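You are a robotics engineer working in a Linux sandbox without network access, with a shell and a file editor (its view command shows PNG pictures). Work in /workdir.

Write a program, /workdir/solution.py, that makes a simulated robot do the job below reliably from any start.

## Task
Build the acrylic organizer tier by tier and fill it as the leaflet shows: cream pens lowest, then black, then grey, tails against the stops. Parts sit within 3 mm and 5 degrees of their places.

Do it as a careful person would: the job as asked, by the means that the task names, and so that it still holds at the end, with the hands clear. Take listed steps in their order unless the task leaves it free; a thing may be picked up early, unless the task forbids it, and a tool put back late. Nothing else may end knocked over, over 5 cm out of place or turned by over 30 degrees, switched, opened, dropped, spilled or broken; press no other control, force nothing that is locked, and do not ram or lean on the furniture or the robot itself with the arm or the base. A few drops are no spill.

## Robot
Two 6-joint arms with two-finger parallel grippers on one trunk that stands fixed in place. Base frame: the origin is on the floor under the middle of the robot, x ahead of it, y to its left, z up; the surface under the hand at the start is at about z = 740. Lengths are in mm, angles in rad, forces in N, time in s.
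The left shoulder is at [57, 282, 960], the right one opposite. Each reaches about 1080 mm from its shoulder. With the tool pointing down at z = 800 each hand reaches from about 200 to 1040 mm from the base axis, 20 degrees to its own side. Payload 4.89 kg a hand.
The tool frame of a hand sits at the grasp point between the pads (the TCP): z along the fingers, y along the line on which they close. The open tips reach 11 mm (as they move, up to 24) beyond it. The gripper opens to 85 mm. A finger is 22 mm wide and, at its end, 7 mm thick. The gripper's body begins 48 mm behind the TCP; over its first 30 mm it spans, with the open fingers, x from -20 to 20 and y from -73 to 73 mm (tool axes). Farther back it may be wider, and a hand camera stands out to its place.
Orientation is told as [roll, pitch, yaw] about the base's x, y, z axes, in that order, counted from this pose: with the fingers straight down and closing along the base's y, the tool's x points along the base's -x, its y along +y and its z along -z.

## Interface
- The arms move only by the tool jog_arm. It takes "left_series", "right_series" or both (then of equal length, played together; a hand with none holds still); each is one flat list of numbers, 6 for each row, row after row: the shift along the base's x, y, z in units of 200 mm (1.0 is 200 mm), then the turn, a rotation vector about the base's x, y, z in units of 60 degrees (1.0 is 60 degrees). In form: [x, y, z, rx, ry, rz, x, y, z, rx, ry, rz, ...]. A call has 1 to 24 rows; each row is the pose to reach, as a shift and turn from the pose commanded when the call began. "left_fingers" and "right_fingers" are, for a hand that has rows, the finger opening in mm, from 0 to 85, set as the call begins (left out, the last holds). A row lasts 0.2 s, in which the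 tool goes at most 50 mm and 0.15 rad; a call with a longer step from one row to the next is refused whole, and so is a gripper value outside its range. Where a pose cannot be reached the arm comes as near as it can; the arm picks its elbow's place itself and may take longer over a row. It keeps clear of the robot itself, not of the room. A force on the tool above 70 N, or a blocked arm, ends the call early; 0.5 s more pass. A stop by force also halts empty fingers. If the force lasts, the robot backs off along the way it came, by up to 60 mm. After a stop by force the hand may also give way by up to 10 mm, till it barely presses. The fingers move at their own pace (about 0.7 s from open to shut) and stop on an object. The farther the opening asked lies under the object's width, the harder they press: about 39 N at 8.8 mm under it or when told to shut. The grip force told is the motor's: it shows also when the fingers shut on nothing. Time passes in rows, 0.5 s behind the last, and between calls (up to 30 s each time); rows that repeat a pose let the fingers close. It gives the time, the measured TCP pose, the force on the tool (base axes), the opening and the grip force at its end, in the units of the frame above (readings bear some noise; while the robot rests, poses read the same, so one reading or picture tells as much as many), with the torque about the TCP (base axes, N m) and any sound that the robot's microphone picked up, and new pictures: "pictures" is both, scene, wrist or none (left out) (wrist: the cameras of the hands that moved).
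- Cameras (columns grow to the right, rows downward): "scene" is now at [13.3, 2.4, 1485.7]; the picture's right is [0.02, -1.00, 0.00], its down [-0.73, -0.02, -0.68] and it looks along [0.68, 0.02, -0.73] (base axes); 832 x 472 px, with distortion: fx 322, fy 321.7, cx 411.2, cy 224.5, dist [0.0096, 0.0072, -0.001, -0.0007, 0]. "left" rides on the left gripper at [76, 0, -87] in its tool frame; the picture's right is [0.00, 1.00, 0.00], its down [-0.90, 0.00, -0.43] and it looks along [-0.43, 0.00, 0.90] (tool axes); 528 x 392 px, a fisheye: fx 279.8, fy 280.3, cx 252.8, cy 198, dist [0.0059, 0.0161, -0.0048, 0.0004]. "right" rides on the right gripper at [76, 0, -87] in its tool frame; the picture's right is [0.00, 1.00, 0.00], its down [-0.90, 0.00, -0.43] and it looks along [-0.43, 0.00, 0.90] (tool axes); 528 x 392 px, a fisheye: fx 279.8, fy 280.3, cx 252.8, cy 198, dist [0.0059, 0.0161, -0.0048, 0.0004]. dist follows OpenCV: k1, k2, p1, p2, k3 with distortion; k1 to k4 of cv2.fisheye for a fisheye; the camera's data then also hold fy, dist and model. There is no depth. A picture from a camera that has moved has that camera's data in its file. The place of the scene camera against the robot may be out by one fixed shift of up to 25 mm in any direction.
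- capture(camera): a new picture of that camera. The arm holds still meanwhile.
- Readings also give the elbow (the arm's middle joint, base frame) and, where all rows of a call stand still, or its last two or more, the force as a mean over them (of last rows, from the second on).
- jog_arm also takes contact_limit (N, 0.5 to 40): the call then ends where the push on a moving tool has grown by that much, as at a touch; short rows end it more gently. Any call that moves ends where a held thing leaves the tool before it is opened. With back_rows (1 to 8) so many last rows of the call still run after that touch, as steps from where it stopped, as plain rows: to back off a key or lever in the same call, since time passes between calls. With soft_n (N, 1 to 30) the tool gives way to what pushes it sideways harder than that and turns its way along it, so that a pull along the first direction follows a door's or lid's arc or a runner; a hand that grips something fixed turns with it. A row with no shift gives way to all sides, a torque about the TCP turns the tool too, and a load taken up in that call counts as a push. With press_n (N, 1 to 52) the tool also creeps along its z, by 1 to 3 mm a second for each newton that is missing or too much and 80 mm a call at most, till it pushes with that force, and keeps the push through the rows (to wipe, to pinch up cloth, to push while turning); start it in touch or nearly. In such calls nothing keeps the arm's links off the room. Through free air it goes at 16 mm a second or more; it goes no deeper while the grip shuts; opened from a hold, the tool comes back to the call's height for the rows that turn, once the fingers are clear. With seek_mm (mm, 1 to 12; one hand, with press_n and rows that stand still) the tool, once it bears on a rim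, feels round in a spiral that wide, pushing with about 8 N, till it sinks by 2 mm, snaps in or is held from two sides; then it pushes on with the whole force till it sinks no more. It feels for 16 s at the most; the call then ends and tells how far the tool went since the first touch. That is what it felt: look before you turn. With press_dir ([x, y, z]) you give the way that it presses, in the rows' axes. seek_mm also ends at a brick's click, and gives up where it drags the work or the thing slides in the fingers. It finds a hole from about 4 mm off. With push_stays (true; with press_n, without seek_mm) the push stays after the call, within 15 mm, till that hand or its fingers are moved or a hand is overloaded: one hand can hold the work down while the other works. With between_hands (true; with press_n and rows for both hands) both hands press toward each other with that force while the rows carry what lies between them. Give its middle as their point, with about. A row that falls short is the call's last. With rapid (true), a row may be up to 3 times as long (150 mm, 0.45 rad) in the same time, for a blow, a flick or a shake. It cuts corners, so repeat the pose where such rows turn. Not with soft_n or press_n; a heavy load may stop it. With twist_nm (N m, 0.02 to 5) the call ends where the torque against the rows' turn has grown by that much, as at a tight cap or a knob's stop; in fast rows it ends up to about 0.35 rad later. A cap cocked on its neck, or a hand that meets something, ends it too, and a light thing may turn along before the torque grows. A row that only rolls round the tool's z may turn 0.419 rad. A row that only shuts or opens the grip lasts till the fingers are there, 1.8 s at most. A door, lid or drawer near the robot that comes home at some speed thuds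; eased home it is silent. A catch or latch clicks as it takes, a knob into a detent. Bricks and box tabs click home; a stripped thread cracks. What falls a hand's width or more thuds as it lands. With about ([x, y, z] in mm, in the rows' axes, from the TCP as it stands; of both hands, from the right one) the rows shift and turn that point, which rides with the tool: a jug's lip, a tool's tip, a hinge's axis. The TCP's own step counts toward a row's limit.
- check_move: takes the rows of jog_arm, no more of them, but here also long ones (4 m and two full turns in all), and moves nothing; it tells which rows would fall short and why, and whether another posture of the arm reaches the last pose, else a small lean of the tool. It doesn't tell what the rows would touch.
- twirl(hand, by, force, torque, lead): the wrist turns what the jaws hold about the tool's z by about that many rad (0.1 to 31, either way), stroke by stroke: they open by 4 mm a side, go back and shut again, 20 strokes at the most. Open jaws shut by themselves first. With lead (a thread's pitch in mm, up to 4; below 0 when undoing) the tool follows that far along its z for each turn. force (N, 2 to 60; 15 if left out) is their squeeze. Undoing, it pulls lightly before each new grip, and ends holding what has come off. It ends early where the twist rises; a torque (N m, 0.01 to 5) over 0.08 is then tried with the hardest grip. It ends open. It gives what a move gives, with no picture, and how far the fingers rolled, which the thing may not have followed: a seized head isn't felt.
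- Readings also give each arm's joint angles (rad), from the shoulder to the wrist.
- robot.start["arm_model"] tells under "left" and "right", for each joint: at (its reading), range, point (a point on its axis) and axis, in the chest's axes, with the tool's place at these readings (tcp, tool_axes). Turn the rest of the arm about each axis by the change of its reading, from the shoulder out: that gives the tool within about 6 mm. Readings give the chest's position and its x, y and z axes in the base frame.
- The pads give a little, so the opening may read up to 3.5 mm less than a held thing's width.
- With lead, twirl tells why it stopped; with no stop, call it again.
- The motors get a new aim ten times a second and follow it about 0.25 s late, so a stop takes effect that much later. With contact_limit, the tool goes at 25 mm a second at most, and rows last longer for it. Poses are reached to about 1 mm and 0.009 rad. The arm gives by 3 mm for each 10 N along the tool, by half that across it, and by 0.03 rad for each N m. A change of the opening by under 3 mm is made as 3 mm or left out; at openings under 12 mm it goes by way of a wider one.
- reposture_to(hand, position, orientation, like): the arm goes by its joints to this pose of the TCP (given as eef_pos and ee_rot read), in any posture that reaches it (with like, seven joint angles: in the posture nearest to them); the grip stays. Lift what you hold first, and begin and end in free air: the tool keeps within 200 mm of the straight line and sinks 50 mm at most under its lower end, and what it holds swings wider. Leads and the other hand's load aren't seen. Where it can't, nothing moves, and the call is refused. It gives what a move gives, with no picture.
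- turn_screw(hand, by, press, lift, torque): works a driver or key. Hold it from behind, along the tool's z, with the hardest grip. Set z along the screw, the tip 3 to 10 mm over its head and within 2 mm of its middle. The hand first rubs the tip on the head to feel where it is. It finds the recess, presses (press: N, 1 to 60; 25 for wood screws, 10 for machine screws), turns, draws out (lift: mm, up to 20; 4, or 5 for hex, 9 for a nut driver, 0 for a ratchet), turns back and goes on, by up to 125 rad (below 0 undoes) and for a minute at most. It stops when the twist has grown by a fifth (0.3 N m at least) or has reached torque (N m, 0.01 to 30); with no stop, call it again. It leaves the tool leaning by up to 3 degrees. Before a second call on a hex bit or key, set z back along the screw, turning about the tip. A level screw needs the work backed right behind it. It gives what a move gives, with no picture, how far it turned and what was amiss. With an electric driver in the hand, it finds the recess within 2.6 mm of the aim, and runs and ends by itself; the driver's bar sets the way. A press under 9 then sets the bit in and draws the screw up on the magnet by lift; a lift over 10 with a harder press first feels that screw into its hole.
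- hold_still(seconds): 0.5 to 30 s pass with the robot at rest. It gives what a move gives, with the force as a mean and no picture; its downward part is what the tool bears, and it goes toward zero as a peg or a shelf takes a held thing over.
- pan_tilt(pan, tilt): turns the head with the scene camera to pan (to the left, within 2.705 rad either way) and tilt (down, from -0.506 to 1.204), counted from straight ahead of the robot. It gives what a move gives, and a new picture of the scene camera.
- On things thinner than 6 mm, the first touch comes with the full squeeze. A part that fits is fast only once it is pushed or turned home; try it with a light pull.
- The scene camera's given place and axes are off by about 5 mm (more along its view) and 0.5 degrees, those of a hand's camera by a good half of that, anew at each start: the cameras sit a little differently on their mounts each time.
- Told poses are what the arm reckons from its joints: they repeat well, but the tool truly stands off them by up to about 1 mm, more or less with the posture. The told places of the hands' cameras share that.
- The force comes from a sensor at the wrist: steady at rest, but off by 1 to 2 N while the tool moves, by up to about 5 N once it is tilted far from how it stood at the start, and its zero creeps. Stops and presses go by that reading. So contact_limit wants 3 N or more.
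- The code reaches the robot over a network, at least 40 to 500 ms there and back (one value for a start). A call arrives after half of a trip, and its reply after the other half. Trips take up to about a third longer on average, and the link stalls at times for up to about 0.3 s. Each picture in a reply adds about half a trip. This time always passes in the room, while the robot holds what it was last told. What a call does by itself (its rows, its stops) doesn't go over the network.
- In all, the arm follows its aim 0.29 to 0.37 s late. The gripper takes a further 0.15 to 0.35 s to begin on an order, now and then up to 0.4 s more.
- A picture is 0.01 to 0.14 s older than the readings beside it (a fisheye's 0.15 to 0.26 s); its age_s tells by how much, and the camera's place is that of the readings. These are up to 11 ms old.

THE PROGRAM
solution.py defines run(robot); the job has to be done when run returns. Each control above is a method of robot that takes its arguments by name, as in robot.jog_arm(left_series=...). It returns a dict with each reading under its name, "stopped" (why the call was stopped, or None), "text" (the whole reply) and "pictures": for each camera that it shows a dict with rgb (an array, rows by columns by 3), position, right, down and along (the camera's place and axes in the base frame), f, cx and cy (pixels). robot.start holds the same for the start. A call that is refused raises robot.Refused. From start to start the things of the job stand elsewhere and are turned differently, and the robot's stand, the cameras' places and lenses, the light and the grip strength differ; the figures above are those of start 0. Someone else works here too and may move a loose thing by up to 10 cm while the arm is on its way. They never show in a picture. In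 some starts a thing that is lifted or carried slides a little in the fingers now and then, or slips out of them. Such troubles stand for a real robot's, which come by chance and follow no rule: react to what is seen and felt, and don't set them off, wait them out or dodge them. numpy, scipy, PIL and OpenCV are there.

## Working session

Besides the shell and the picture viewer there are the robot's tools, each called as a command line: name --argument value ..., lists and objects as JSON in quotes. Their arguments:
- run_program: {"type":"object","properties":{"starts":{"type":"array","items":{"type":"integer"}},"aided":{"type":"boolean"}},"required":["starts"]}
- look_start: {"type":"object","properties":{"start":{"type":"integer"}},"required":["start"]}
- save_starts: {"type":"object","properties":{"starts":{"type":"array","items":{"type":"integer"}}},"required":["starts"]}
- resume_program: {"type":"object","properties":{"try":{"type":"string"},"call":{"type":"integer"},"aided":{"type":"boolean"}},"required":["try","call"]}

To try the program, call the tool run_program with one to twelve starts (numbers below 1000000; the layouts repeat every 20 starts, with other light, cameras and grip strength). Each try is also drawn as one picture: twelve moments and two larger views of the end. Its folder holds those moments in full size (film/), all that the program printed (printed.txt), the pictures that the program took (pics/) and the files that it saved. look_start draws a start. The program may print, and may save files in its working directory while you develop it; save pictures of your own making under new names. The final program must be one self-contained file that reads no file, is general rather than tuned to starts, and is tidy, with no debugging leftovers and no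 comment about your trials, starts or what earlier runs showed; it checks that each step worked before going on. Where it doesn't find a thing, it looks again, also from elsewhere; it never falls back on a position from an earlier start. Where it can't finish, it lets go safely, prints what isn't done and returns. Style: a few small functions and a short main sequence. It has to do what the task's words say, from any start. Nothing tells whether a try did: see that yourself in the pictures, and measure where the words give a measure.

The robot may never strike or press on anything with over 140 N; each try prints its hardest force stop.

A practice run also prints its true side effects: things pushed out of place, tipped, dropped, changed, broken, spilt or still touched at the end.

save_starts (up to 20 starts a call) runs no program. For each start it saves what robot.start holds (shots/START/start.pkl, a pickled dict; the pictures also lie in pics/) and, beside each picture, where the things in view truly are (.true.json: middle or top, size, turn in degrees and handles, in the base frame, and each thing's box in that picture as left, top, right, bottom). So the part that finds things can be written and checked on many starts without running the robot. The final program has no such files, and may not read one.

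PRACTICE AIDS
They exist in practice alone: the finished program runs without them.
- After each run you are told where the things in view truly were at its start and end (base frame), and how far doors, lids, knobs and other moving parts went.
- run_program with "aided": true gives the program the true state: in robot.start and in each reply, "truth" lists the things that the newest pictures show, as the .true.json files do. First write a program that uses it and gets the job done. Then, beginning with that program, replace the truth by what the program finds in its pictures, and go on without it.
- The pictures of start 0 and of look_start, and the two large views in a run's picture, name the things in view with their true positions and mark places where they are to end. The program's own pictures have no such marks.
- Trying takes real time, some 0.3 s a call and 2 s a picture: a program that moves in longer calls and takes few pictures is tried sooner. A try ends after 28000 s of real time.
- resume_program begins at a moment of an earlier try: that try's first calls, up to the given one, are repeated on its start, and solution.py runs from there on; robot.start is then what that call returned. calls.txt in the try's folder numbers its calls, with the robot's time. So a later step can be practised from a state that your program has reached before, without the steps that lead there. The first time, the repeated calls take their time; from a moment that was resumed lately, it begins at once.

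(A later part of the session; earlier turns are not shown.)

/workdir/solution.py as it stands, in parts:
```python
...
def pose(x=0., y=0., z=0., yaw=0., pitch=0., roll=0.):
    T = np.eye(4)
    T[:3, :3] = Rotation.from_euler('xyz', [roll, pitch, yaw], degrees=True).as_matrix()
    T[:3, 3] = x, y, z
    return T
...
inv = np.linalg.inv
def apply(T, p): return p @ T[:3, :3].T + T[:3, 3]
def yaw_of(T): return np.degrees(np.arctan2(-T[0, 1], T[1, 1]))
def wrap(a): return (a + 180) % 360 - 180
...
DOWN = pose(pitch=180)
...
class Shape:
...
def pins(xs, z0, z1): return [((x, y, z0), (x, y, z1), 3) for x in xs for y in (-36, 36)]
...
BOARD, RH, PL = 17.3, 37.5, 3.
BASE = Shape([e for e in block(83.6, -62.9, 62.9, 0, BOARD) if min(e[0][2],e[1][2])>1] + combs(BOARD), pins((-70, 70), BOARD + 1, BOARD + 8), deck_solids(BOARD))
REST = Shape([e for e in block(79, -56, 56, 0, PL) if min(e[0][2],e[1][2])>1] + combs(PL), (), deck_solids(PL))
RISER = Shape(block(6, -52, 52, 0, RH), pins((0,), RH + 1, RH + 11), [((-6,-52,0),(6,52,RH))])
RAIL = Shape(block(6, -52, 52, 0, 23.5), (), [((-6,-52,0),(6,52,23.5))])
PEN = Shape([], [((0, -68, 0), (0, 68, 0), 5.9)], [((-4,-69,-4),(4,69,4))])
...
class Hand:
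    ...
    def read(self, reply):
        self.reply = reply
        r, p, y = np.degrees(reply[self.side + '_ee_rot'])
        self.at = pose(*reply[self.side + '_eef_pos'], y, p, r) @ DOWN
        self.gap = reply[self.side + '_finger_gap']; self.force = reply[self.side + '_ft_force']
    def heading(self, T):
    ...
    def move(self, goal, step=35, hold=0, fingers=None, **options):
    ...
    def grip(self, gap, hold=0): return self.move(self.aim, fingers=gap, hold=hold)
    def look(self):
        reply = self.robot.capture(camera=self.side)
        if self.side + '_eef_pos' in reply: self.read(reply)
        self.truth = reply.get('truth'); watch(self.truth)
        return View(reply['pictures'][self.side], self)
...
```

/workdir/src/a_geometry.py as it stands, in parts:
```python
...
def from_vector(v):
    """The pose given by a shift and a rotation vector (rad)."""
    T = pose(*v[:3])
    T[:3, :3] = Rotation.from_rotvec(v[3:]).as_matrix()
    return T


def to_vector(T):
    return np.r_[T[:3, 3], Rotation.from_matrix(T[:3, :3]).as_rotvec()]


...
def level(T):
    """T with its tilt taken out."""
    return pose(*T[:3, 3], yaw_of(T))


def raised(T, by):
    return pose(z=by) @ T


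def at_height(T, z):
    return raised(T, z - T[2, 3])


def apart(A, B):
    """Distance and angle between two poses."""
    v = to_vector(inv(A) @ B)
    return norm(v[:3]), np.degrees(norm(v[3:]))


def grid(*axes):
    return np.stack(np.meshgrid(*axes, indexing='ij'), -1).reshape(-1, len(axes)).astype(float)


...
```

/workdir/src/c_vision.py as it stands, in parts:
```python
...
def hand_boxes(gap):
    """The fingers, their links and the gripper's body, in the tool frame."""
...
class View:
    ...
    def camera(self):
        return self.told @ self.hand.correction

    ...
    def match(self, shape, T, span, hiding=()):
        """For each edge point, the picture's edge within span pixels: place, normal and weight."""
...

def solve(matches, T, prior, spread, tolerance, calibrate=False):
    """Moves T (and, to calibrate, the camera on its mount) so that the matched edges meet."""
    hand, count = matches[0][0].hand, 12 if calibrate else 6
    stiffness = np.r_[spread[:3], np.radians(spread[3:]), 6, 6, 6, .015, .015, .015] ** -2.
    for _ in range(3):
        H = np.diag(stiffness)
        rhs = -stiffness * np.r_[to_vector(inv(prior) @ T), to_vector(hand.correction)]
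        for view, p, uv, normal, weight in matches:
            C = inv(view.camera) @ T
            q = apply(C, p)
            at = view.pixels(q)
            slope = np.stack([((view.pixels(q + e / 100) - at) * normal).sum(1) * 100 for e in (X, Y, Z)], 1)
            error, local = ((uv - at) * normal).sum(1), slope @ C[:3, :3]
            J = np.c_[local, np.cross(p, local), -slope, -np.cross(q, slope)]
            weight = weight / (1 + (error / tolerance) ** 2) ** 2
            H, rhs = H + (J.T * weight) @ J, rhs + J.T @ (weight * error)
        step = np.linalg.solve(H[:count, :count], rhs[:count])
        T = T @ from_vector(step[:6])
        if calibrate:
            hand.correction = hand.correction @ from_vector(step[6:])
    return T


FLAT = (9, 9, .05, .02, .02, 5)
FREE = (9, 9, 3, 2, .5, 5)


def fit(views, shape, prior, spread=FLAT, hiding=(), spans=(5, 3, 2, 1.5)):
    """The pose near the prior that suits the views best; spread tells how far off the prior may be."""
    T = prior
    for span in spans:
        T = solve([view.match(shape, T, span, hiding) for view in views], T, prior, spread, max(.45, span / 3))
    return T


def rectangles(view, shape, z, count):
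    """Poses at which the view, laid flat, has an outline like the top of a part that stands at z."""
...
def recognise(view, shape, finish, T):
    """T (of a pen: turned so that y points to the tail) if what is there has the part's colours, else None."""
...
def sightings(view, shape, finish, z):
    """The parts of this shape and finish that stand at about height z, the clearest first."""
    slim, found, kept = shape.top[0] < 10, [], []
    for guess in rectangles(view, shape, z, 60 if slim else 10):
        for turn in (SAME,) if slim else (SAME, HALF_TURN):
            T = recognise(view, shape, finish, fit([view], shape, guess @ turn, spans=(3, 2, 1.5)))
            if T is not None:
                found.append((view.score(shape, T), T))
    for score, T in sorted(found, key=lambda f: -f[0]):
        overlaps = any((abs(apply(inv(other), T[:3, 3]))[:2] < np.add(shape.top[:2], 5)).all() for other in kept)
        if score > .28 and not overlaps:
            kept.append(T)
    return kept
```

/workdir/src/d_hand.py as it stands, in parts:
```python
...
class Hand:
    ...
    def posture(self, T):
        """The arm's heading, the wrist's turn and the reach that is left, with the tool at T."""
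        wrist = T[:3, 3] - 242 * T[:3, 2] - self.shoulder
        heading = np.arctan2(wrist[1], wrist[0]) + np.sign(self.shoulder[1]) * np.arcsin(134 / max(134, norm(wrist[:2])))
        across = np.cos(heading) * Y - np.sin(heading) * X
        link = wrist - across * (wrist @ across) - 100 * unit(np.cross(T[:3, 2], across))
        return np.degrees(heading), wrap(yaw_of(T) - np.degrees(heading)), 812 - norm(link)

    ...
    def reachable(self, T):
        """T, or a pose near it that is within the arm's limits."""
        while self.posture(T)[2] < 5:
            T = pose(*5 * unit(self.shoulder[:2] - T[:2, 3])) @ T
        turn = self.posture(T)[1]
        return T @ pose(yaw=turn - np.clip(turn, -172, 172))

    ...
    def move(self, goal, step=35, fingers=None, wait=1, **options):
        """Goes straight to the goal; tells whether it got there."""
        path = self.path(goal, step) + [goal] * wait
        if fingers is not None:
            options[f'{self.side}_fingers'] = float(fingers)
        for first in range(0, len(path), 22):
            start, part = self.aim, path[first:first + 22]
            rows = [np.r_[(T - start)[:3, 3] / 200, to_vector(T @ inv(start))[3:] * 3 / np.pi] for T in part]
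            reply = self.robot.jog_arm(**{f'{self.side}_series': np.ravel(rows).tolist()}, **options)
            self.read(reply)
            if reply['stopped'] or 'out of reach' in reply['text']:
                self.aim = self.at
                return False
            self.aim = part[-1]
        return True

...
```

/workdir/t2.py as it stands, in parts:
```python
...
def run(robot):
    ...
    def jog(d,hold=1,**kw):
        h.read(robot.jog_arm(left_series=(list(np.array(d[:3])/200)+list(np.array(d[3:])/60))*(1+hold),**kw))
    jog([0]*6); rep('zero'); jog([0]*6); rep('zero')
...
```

```bash
cd /workdir/src; python3 - <<'E'
s=open('c_vision.py').read()
s=s.replace('''    slim, found, kept = shape.top[0] < 10, [], []
    for guess in rectangles(view, shape, z, 60 if slim else 10):
        for turn in (SAME,) if slim else (SAME, HALF_TURN):
''','''    slim, found, kept = shape.top[0] < 10, [], []
    slopes = (0, -8, 8) if shape is PEN and z > TABLE + 25 else (0,)
    for guess in rectangles(view, shape, z, 60 if slim else 10):
        for turn in [pose(roll=slope) for slope in slopes] if slim else (SAME, HALF_TURN):
''')
s+='''def triangulate(views, shape, T):
    """The pose of a part that the first view shows at T, its height and slope taken from all views."""
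    ray = T[:3, 3] - views[0].camera[:3, 3]
    starts = [pose(*ray * rise / ray[2]) @ T for rise in (0, -5, 5, 11, 18)]
    spread = (9, 9, 6, 6, .01, 5) if shape is PEN else (9, 9, 6, 1, 1, 5)
    return max((fit(views, shape, start, spread) for start in starts), key=lambda P: score(views, shape, P))


def score(views, shape, T, hiding=()):
    return np.mean([view.score(shape, T, hiding) for view in views])


'''
s=s.replace("    for score, T in sorted(found, key=lambda f: -f[0]):","    for clearness, T in sorted(found, key=lambda f: -f[0]):").replace("if score > .28 and","if clearness > .28 and")
s=s.replace("FREE = (9, 9, 3, 2, .5, 5)\n","")
open('c_vision.py','w').write(s)
E
cat > e_job.py <<'E'
# ---------------------------------------------------------------- the job

class Unfinished(Exception):
    """The job can't go on."""


@dataclass(eq=False)
class Step:
    """A part as the leaflet has it: its place on the base, and the pins that it goes onto."""
    shape: Shape
    finish: str
    place: np.ndarray
    pins: Shape = None


def leaflet():
    def onto(sides, z0, z1):
        return Shape('pins', np.array([edge for x in sides for edge in pins(x, z0, z1)]))

    steps = []
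    for tier, colour in enumerate(('cream', 'black', 'grey')):
        z = BOARD + tier * TIER
        steps += [Step(PEN, colour, pose(x, 29, z + 5.15, roll=-8.2) @ pose(0, -50.8, 6)) for x in NOTCHES]
        side = (RISER, 'acrylic') if tier < 2 else (RAIL, 'wood')
        steps += [Step(*side, pose(x, 0, z), onto([x], z - .7, z + (7 if tier else 10))) for x in SIDES]
        if tier < 2:
            steps.append(Step(REST, 'acrylic', pose(z=z + TIER - PLATE), onto(SIDES, z + 37.5, z + 49)))
    return steps


def grasps(shape, T):
    """The two poses in which a hand takes the part at T from above."""
    x, y, z, yaw = shape.grasp
    if shape is PEN:
        z = max(z, TABLE + 29.5 - T[2, 3] - 3.5 * (T[2, 3] < TABLE + 8))
    return [pose(*apply(T, np.array([x, y, 0])) + z * Z, yaw_of(T) + yaw + turn) @ DOWN for turn in (0, 180)]


def room(tool, gap, points):
    """How far the hand, on its way down to this pose, stays from the points."""
    q = apply(inv(tool), points)
    boxes = [*hand_boxes(gap), ((-42, -42, -300), (42, 42, -64)), ((40, -28, -130), (108, 28, -62))]
    outside = [np.maximum(np.subtract(low, q) * (1, 1, 0), q - high).clip(0) for low, high in boxes]
    return norm(outside, axis=2).min()


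STATIONS = grid((540, 680, 430), range(-400, 601, 200))
PROBES = [(0, 0)] + [(r * np.cos(a), r * np.sin(a)) for r, count in ((1.1, 6), (2.2, 11))
                     for a in np.linspace(0, 2 * np.pi, count, endpoint=False)]


class Job:
    def __init__(self, robot):
        self.robot, self.hands = robot, (Hand(robot, 'left'), Hand(robot, 'right'))
        self.hand, self.base, self.views = None, None, []
        self.steps, self.built = leaflet(), [Step(BASE, 'wood', SAME)]
        self.hints, self.origins = {}, {}

    # ---- what is built so far

    def left_to_do(self):
        return [step for step in self.steps if step not in self.built]

    def top_tier(self):
        """The highest deck and the parts that stand on it."""
        return self.built[max(i for i, step in enumerate(self.built) if step.shape in (BASE, REST)):]

    def standing(self, steps, but=None):
        return [(step.shape, self.base @ step.place) for step in steps if step is not but]

    def points(self, steps):
        return np.vstack([apply(T, shape.edges[:, :3]) for shape, T in self.standing(steps)])

    def ceiling(self):
        """The height above which nothing is in the way."""
        return max(TABLE + 70, self.points(self.built)[:, 2].max() + 20 if self.base is not None else 0)

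    def over_base(self, T, margin=0):
        return self.base is not None and (abs(apply(inv(self.base), T[:3, 3])[:2]) < np.add(BASE.top[:2], margin)).all()

    # ---- getting about

    def use(self, hand):
        if hand is not self.hand:
            for other in self.hands:
                if other is not hand:
                    self.park(other)
            self.hand, self.views = hand, []

    def park(self, hand):
        for T in (at_height(hand.aim, max(hand.aim[2, 3], hand.home[2, 3])), hand.home):
            if max(apart(hand.aim, T)) > 3:
                hand.move(hand.reachable(T))

    def travel(self, goal, below=25, fingers=None):
        """Goes up till what hangs so far below the TCP clears everything, across, and down to the goal."""
        hand, z = self.hand, self.ceiling() + below
        for T in (at_height(hand.aim, max(z, hand.aim[2, 3])), at_height(goal, max(z, goal[2, 3]))):
            if max(apart(hand.aim, T)) > 3 and max(apart(T, goal)) > 3 and not hand.move(hand.reachable(T), wait=0):
                return False
        return hand.move(hand.reachable(goal), fingers=fingers)

    def look_down(self, T, yaw, aside, height):
        """A view of the place T from that height, the hand turned to yaw and shifted aside."""
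        self.travel(pose(*T[:2, 3], max(T[2, 3] + height, self.ceiling() + 25), yaw) @ pose(10, aside) @ DOWN, fingers=85)
        return self.hand.look()

    # ---- finding things

    def overviews(self, near):
        """Views of the table, from over this place first and then from farther and farther off."""
        others = sorted(STATIONS, key=lambda station: norm(station - near))
        for x, y, z in [(near[0] - 60, near[1], 1000), *((x, y, 1070) for x, y in others)]:
            goal = pose(x, y, z) @ DOWN
            self.use(max(self.hands, key=lambda hand: hand.ease(goal) + 150 * (hand is self.hand)))
            self.travel(goal, fingers=85)
            yield self.hand.look()

    def loose_parts(self, view, step):
        """The parts for this step that the view shows and that aren't built in, the most likely first."""
        shape, low = step.shape, TABLE + (16 if step.shape is PEN else 4)
        found = [T for T in sightings(view, shape, step.finish, low) if not self.over_base(T)]
        clearest = max((view.score(shape, T) for T in found), default=0)
        found.sort(key=lambda T: norm((T - self.base)[:2, 3]) + 1000 * (view.score(shape, T) < .7 * clearest))
        if self.over_base(pose(*self.hints.get(step.finish + shape.name, (0, 0))), 100):
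            high = sightings(view, shape, step.finish, (self.base @ step.place)[2, 3] + 4)
            found = [T for T in high if self.over_base(T, 40) and not self.is_built_in(shape, T)] + found
        return found

    def is_built_in(self, shape, T):
        return any(other is shape and abs(apply(inv(P), T[:3, 3])[0]) < 7 and abs(wrap(2 * (yaw_of(T) - yaw_of(P)))) < 12
                   for other, P in self.standing(self.top_tier()))

    def find_base(self):
        """Finds the organizer by its highest deck."""
        deck = self.top_tier()[0]
        for view in self.overviews(np.array([600, 70]) if self.base is None else self.base[:2, 3]):
            found = sightings(view, deck.shape, deck.finish, TABLE + deck.place[2, 3])
            if found and view.score(deck.shape, found[0]) > .3:
                self.base = found[0] @ inv(deck.place)
                return
        raise Unfinished('the base was not found')

    def calibrate(self, hand):
        """Finds how the hand's camera sits on its mount, from views of the bare base."""
        for _ in range(3):
            self.use(hand)
            hand.correction, heading = SAME, hand.posture(self.base @ DOWN)[0]
            views = [self.look_down(self.base, heading + turn, aside, height)
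                     for turn, aside, height in ((-110, 0, 130), (0, -30, 170), (0, 25, 90), (110, 0, 130))]
            seen = [(view, T) for view in views for T in sightings(view, BASE, 'wood', TABLE)[:1]]
            if len(seen) == len(views):
                matches = [view.match(BASE, fit([view], BASE, T, (9, 9, 9, 2, 2, 5)), 1.5) for view, T in seen]
                T = prior = seen[0][1]
                for tolerance in (30, 8, 2, .7, .5, .45):
                    T = solve(matches, T, prior, FLAT, tolerance, calibrate=True)
                    if tolerance < 8:
                        matches = [view.match(BASE, T, 2) for view in views]
                if all(view.score(BASE, T) > .8 * view.score(BASE, alone) for view, alone in seen):
                    self.base = T
                    return
            self.find_base()
        raise Unfinished(f'the {hand.side} camera could not be calibrated')

    def survey(self):
        """Measures the organizer from two sides."""
        hand, (deck, *parts) = self.hand, self.top_tier()
        for _ in range(3):
            self.use(hand)
            T = self.base @ deck.place
            self.views = [self.look_down(T, yaw_of(hand.aim), aside, 100) for aside in (-35, 35)]
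            T = fit(self.views, deck.shape, T, FLAT, self.standing(parts), (7, 5, 3, 2, 1.5))
            self.base = T @ inv(deck.place)
            if min(view.score(deck.shape, T, self.standing(parts)) for view in self.views) > .25:
                return
            self.find_base()
        raise Unfinished('the organizer could not be measured')

    def sits_right(self, step):
        """Whether the last survey shows this part in its place."""
        place, others = self.base @ step.place, self.standing(self.top_tier(), but=step)
        T = fit(self.views, step.shape, place, (4, 4, 3, 2, .01 if step.shape is PEN else 2, 3), others)
        offset = to_vector(inv(place) @ T)
        facing = step.shape is not PEN or any(
            P is not None and P[:3, 1] @ T[:3, 1] > 0 for P in (recognise(v, PEN, step.finish, T) for v in self.views))
        return (facing and score(self.views, step.shape, T, others) > .25
                and norm(offset[:2]) < 2.2 and abs(offset[2]) < 3 and np.degrees(norm(offset[3:])) < 3.5)

    # ---- handling things

    def choose(self, shape, T, goals, hands):
        """The hand, its pose at the part and the part's goal that leave the arm and the hand most room."""
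        def merit(option):
            hand, grasp, goal = option
            ease = [hand.ease(raised(P, by)) for P in (grasp, goal @ inv(T) @ grasp) for by in (0, 40)]
            own_side = hand.shoulder[1] * (T - self.base)[1, 3] > 0
            return 3 * min(*ease, 8) + min(*ease, 40) / 4 + min(room(grasp, shape.width + 10, obstacles), 20) + 12 * own_side

        obstacles = self.points(self.built)
        return max(((hand, grasp, goal) for hand in hands for grasp in grasps(shape, T) for goal in goals), key=merit)

    def inspect(self, step, guess, goals):
        """Measures a part from close by, with the hand ending over it; None if it isn't there."""
        hand, shape = self.hand, step.shape
        yaw = yaw_of(self.choose(shape, guess, goals, [hand])[1])
        first = self.look_down(guess, yaw, 40, 95 + shape.top[2])
        found = [T for T in sightings(first, shape, step.finish, guess[2, 3]) if not self.is_built_in(shape, T)
                 and self.over_base(T) <= (guess[2, 3] > TABLE + 17)]
        if not found:
            return None
        T = min(found, key=lambda P: apart(P, guess)[0])
        self.travel(raised(self.choose(shape, T, goals, [hand])[1], 55), fingers=min(83, shape.width + 11))
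        views = first, hand.look()
        T = recognise(views[1], shape, step.finish, triangulate(views, shape, T))
        if T is None or min(view.score(shape, T) for view in views) < .33:
            return None
        foot = T[2, 3] - TABLE - 6 * (shape is PEN)
        return T if -3 < foot < 8 or foot > 0 and (shape is PEN or self.over_base(T, 20)) else None

    def pick(self, shape, T, grasp):
        """Takes the part at T; gives its pose in the hand, or None."""
        hand = self.hand
        self.travel(raised(grasp, 45)) if max(apart(hand.aim, raised(grasp, 55))) > 12 else None
        hand.move(raised(grasp, 32), wait=0)
        hand.move(grasp, 5, contact_limit=6)
        if apart(hand.at, grasp)[0] < 3.5:
            hand.grip(0)
            if abs(hand.gap - shape.width) < 2.5:
                view = hand.look()
                held = from_vector(to_vector(inv(view.tool) @ grasp) * (1, 0, 1, 0, 1, 0)) @ inv(grasp) @ T
                self.grip_view = view
                hand.move(raised(hand.aim, 40), 10, wait=0)
                return held
        self.let_go(shape)
        return None

    def holds(self, shape):
        return self.hand.gap > shape.width - 2.5

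    def let_go(self, shape):
        hand = self.hand
        hand.move(hand.aim, fingers=shape.width + 7, wait=2)
        hand.move(hand.reachable(raised(hand.aim, 35)), 10, wait=0)

    def in_hand(self, view, shape, held):
        """The part's pose in the hand now, should it have slid."""
        spread = (abs(held[:3, :3].T) @ np.array([(4, .3, 3), (.2, 3, .2)]).T).T.ravel()
        before, now = (inv(v.tool) @ fit([v], shape, v.tool @ held, spread) for v in (self.grip_view, view))
        slide = to_vector(now @ inv(before)) * (1, 0, 1, 0, 1, 0)
        return from_vector(slide) @ held if abs(slide[0]) > 1.5 or abs(slide[2]) > 4 or abs(slide[4]) > .06 else held

    def seat(self, step, held, turn):
        """Brings the held part to its place and feels it home; tells whether it got there."""
        hand, shape, place = self.hand, step.shape, step.place @ turn
        below = -apply(DOWN @ held, shape.edges[:, :3])[:, 2].min() + 6 * (shape is PEN)
        if not self.travel(raised(self.base @ place @ inv(held), 28), below):
            return False
        view = hand.look()
        held = self.in_hand(view, shape, held)
        view.held = [(shape, view.tool @ held)]
        frame = self.base
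        if step.pins:
            frame = fit(self.views, step.pins, frame, (.8, .8, .05, .02, .02, .8), self.standing(self.top_tier()), (3, 2, 1.5))
        short, press = (pose(y=-2.2), -.4) if shape is PEN else (SAME, .7)
        for i, (x, y) in enumerate(PROBES):
            goal = frame @ pose(x, y) @ place @ short @ inv(held)
            hand.move(raised(goal, 26 if shape is PEN else 15), 10)
            hand.move(raised(goal, -press), 2, contact_limit=5)
            if not self.holds(shape):
                return False
            if hand.at[2, 3] < goal[2, 3] + 2.5:
                if shape is PEN:
                    hand.move(raised(frame @ place @ pose(y=.4) @ inv(held), -press), 1)
                return True
            hand.move(at_height(hand.aim, goal[2, 3] + (26 if shape is PEN else 15)), 10, wait=0)
        return False

    def set_down(self, shape, held, T):
        """Lays the held part down at T, off the organizer."""
        goal = T @ inv(held)
        if self.travel(raised(goal, 30), 50):
            self.hand.move(raised(goal, -.5), 3, contact_limit=5)
        self.let_go(shape)

    def fetch(self, step, goals, wanted=lambda T: True):
        """Finds a part for the step and takes it: gives where it lay, its pose in the hand and the goal that suits."""
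        key = step.finish + step.shape.name
        for view in self.overviews(self.hints.get(key, self.base[:2, 3])):
            for guess in list(filter(wanted, self.loose_parts(view, step)))[:4]:
                self.use(self.choose(step.shape, guess, goals, self.hands)[0])
                if not self.views:
                    self.survey()
                T = self.inspect(step, guess, goals)
                if T is not None:
                    _, grasp, goal = self.choose(step.shape, T, goals, [self.hand])
                    self.hints[key] = T[:2, 3]
                    return T, self.pick(step.shape, T, grasp), goal
        raise Unfinished(f'no loose {step.finish} {step.shape.name} was found')

    def install(self, step):
        """One try at a step; afterwards only those parts count as built that are seen in their places."""
        turns = (SAME, HALF_TURN) if step.shape in (RISER, RAIL) else (SAME,)
        goals = [self.base @ step.place @ turn for turn in turns]
        origin, held, goal = self.fetch(step, goals)
        if held is None:
            return
        if self.seat(step, held, inv(goals[0]) @ goal):
            self.let_go(step.shape)
            self.built.append(step)
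            self.origins[step] = origin
        elif self.holds(step.shape):
            self.set_down(step.shape, held, origin)
        else:
            self.hints[step.finish + step.shape.name] = self.hand.at[:2, 3]
        self.survey()
        for other in self.top_tier():
            if other.shape is not BASE and not self.sits_right(other):
                self.built.remove(other)
                self.hints[other.finish + other.shape.name] = (self.base @ other.place)[:2, 3]

    def make_room(self, rest):
        """Moves rails that would be hard to reach beside the full organizer to where this rest lay."""
        def cramped(T):
            return room(grasps(RAIL, T)[0], 23, self.points(self.steps)) < 12

        step, spots = self.steps[-1], [level(self.origins[rest]) @ pose(x, yaw=0) for x in (-30, 30)]
        for _ in range(4):
            view = next(self.overviews(self.hints['acrylicriser']))
            if not spots or not any(map(cramped, self.loose_parts(view, step))):
                return
            self.hints['woodrail'] = self.hints['acrylicriser']
            _, held, goal = self.fetch(step, [spots[0], spots[0] @ HALF_TURN], cramped)
            if held is not None:
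                self.set_down(RAIL, held, goal)
                spots.pop(0)


def run(robot):
    job = Job(robot)
    try:
        job.find_base()
        for hand in job.hands:
            job.calibrate(hand)
        first_rest = job.steps[6]
        for _ in range(45):
            if not job.left_to_do():
                break
            step = job.left_to_do()[0]
            job.install(step)
            if step is first_rest and step in job.built:
                job.make_room(step)
    except Unfinished as reason:
        print(f'Stopped: {reason}.')
    for hand in job.hands:
        job.park(hand)
    for step in job.left_to_do():
        print(f'Not done: {step.finish} {step.shape.name} at {step.place[:3, 3].round()} on the base.')
E
cat > ../dbg.py <<'E'


# ======================= debug wrapper =======================
import pickle as _pk, time as _tm, functools as _ft, traceback as _tb
_LOG=open('log.txt','w'); _S={'n':0,'clock':0,'views':[],'known':{},'t0':_tm.time(),'on':False,'truth':None}
def fmt(T): return None if T is None else ' '.join('%.1f'%x for x in np.r_[T[:3,3], Rotation.from_matrix(T[:3,:3]).as_euler('xyz',degrees=True)])
def log(*a): print('%4d %5.0f'%(_S['n'],_S['clock']),*a,file=_LOG,flush=True)
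class _Robot:
    def __init__(s,r): s.r=r; s.start=r.start; s.Refused=r.Refused; s.watch(r.start.get('truth')); _S['on']=True
    def watch(s,truth):
        for t in truth or []:
            k=_S['known'].setdefault(t['name'],[])
            if not any(norm(np.subtract(t['centre'],c))<3.5 for c in k):
                k.append(t['centre'])
                if _S['on']: log('      TRUTH',t['name'],t['centre'],t['yaw'],t['tilt'])
    def __getattr__(s,name):
        def call(**kw):
            rep=getattr(s.r,name)(**kw); _S['n']+=1; _S['clock']=rep.get('clock',_S['clock'])
            if name=='capture': s.watch(rep.get('truth')); _S['truth']=rep.get('truth')
            side='left' if 'left_series' in kw else 'right'
            if rep.get('stopped'): log('   STOP',rep['stopped'][:110],rep.get(side+'_eef_pos'),rep.get(side+'_finger_gap'),rep.get(side+'_ft_force'))
            for k in rep:
                if 'out of reach' in k or 'sound' in k or 'heard' in k: log('   NOTE',k,rep[k])
            return rep
        return call
def _wrap(cls,name,after):
    f=getattr(cls,name)
    def g(self,*a,**k):
        r=f(self,*a,**k); after(self,r,*a,**k); return r
    setattr(cls,name,g)
def _look(h,v):
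    v.id=len(_S['views']); _S['views'].append(dict(side=h.side,gap=h.gap,correction=h.correction,bracket=h.bracket,call=_S['n'],told=v.told,truth=_S['truth'])); _pk.dump(_S['views'],open('views.pkl','wb'))
_wrap(Hand,'look',_look)
_wrap(Job,'find_base',lambda j,r:log('BASE',fmt(j.base)))
_wrap(Job,'calibrate',lambda j,r,h:log('CALIB',h.side,fmt(j.base),'|',fmt(h.correction)))
def _sv(j,r):
    d,*p=j.top_tier(); log('  survey',j.hand.side[0],'v',[v.id for v in j.views],fmt(j.base),[round(v.score(d.shape,j.base@d.place,j.standing(p)),2) for v in j.views])
_wrap(Job,'survey',_sv)
def _sr(j,r,step):
    place,others=j.base@step.place,j.standing(j.top_tier(),but=step)
    T=fit(j.views,step.shape,place,(4,4,3,2,.01 if step.shape is PEN else 2,3),others)
    if not r or step is j.built[-1]: log('  sits' if r else '  !!!SITS NOT',j.steps.index(step),step.shape.name,fmt(inv(place)@T),[round(v.score(step.shape,T,others),2) for v in j.views])
_wrap(Job,'sits_right',_sr)
_wrap(Job,'loose_parts',lambda j,r,v,step:log('  loose v',v.id,j.hand.side[0],[(int(T[0,3]),int(T[1,3]),int(T[2,3]),round(v.score(step.shape,T),2)) for T in r]))
_tri=triangulate
def triangulate(views,shape,T):
    P=_tri(views,shape,T); log('  tri v',[v.id for v in views],fmt(P),[round(v.score(shape,P),2) for v in views]); return P
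_wrap(Job,'inspect',lambda j,r,step,g,goals:r is None and log('  !!!REJECT',fmt(g)))
_wrap(Job,'pick',lambda j,r,shape,T,G:log('  pick' if r is not None else '  !!!PICK FAILED',j.hand.side[0],j.hand.gap,fmt(r)))
def _ih(j,r,view,shape,held):
    spread=(abs(held[:3,:3].T)@np.array([(4,.3,3),(.2,3,.2)]).T).T.ravel(); o=[]
    for v in (j.grip_view,view):
        T=fit([v],shape,v.tool@held,spread); o+=[fmt(inv(v.tool)@T@inv(held)),round(v.score(shape,T),2),'|']
    log('  inhand v',j.grip_view.id,view.id,*o,'' if r is held else '!!!SLID '+fmt(r@inv(held)))
_wrap(Job,'in_hand',_ih)
_wrap(Job,'seat',lambda j,r,step,held,turn:log('  seat' if r else '  !!!SEAT FAILED',fmt(inv(j.base@step.place@turn)@j.hand.at@held),j.hand.gap))
_wrap(Job,'set_down',lambda j,r,shape,held,T:log('  set_down',shape.name,fmt(T)))
_inst=Job.install
def _install(j,step):
    log('STEP',j.steps.index(step),step.finish,step.shape.name,'real %d'%(_tm.time()-_S['t0'])); return _inst(j,step)
Job.install=_install
_run=run
def run(robot):
    try: _run(_Robot(robot))
    except Exception: log(_tb.format_exc()); raise
    log('END real %d'%(_tm.time()-_S['t0']))
E
cd ..; cat > mk.sh <<'E'
#!/bin/sh
cd /workdir
if [ "$1" = final ]; then cat src/[a-z]_*.py > solution.py; else cat src/[a-z]_*.py dbg.py $1 > solution.py; fi
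python3 -c "import ast;ast.parse(open('solution.py').read())" && wc -l solution.py
E
chmod +x mk.sh; ./mk.sh; python3 -m pyflakes solution.py 2>&1 | head
```

```text
908 solution.py
python3.13: No module named pyflakes
```

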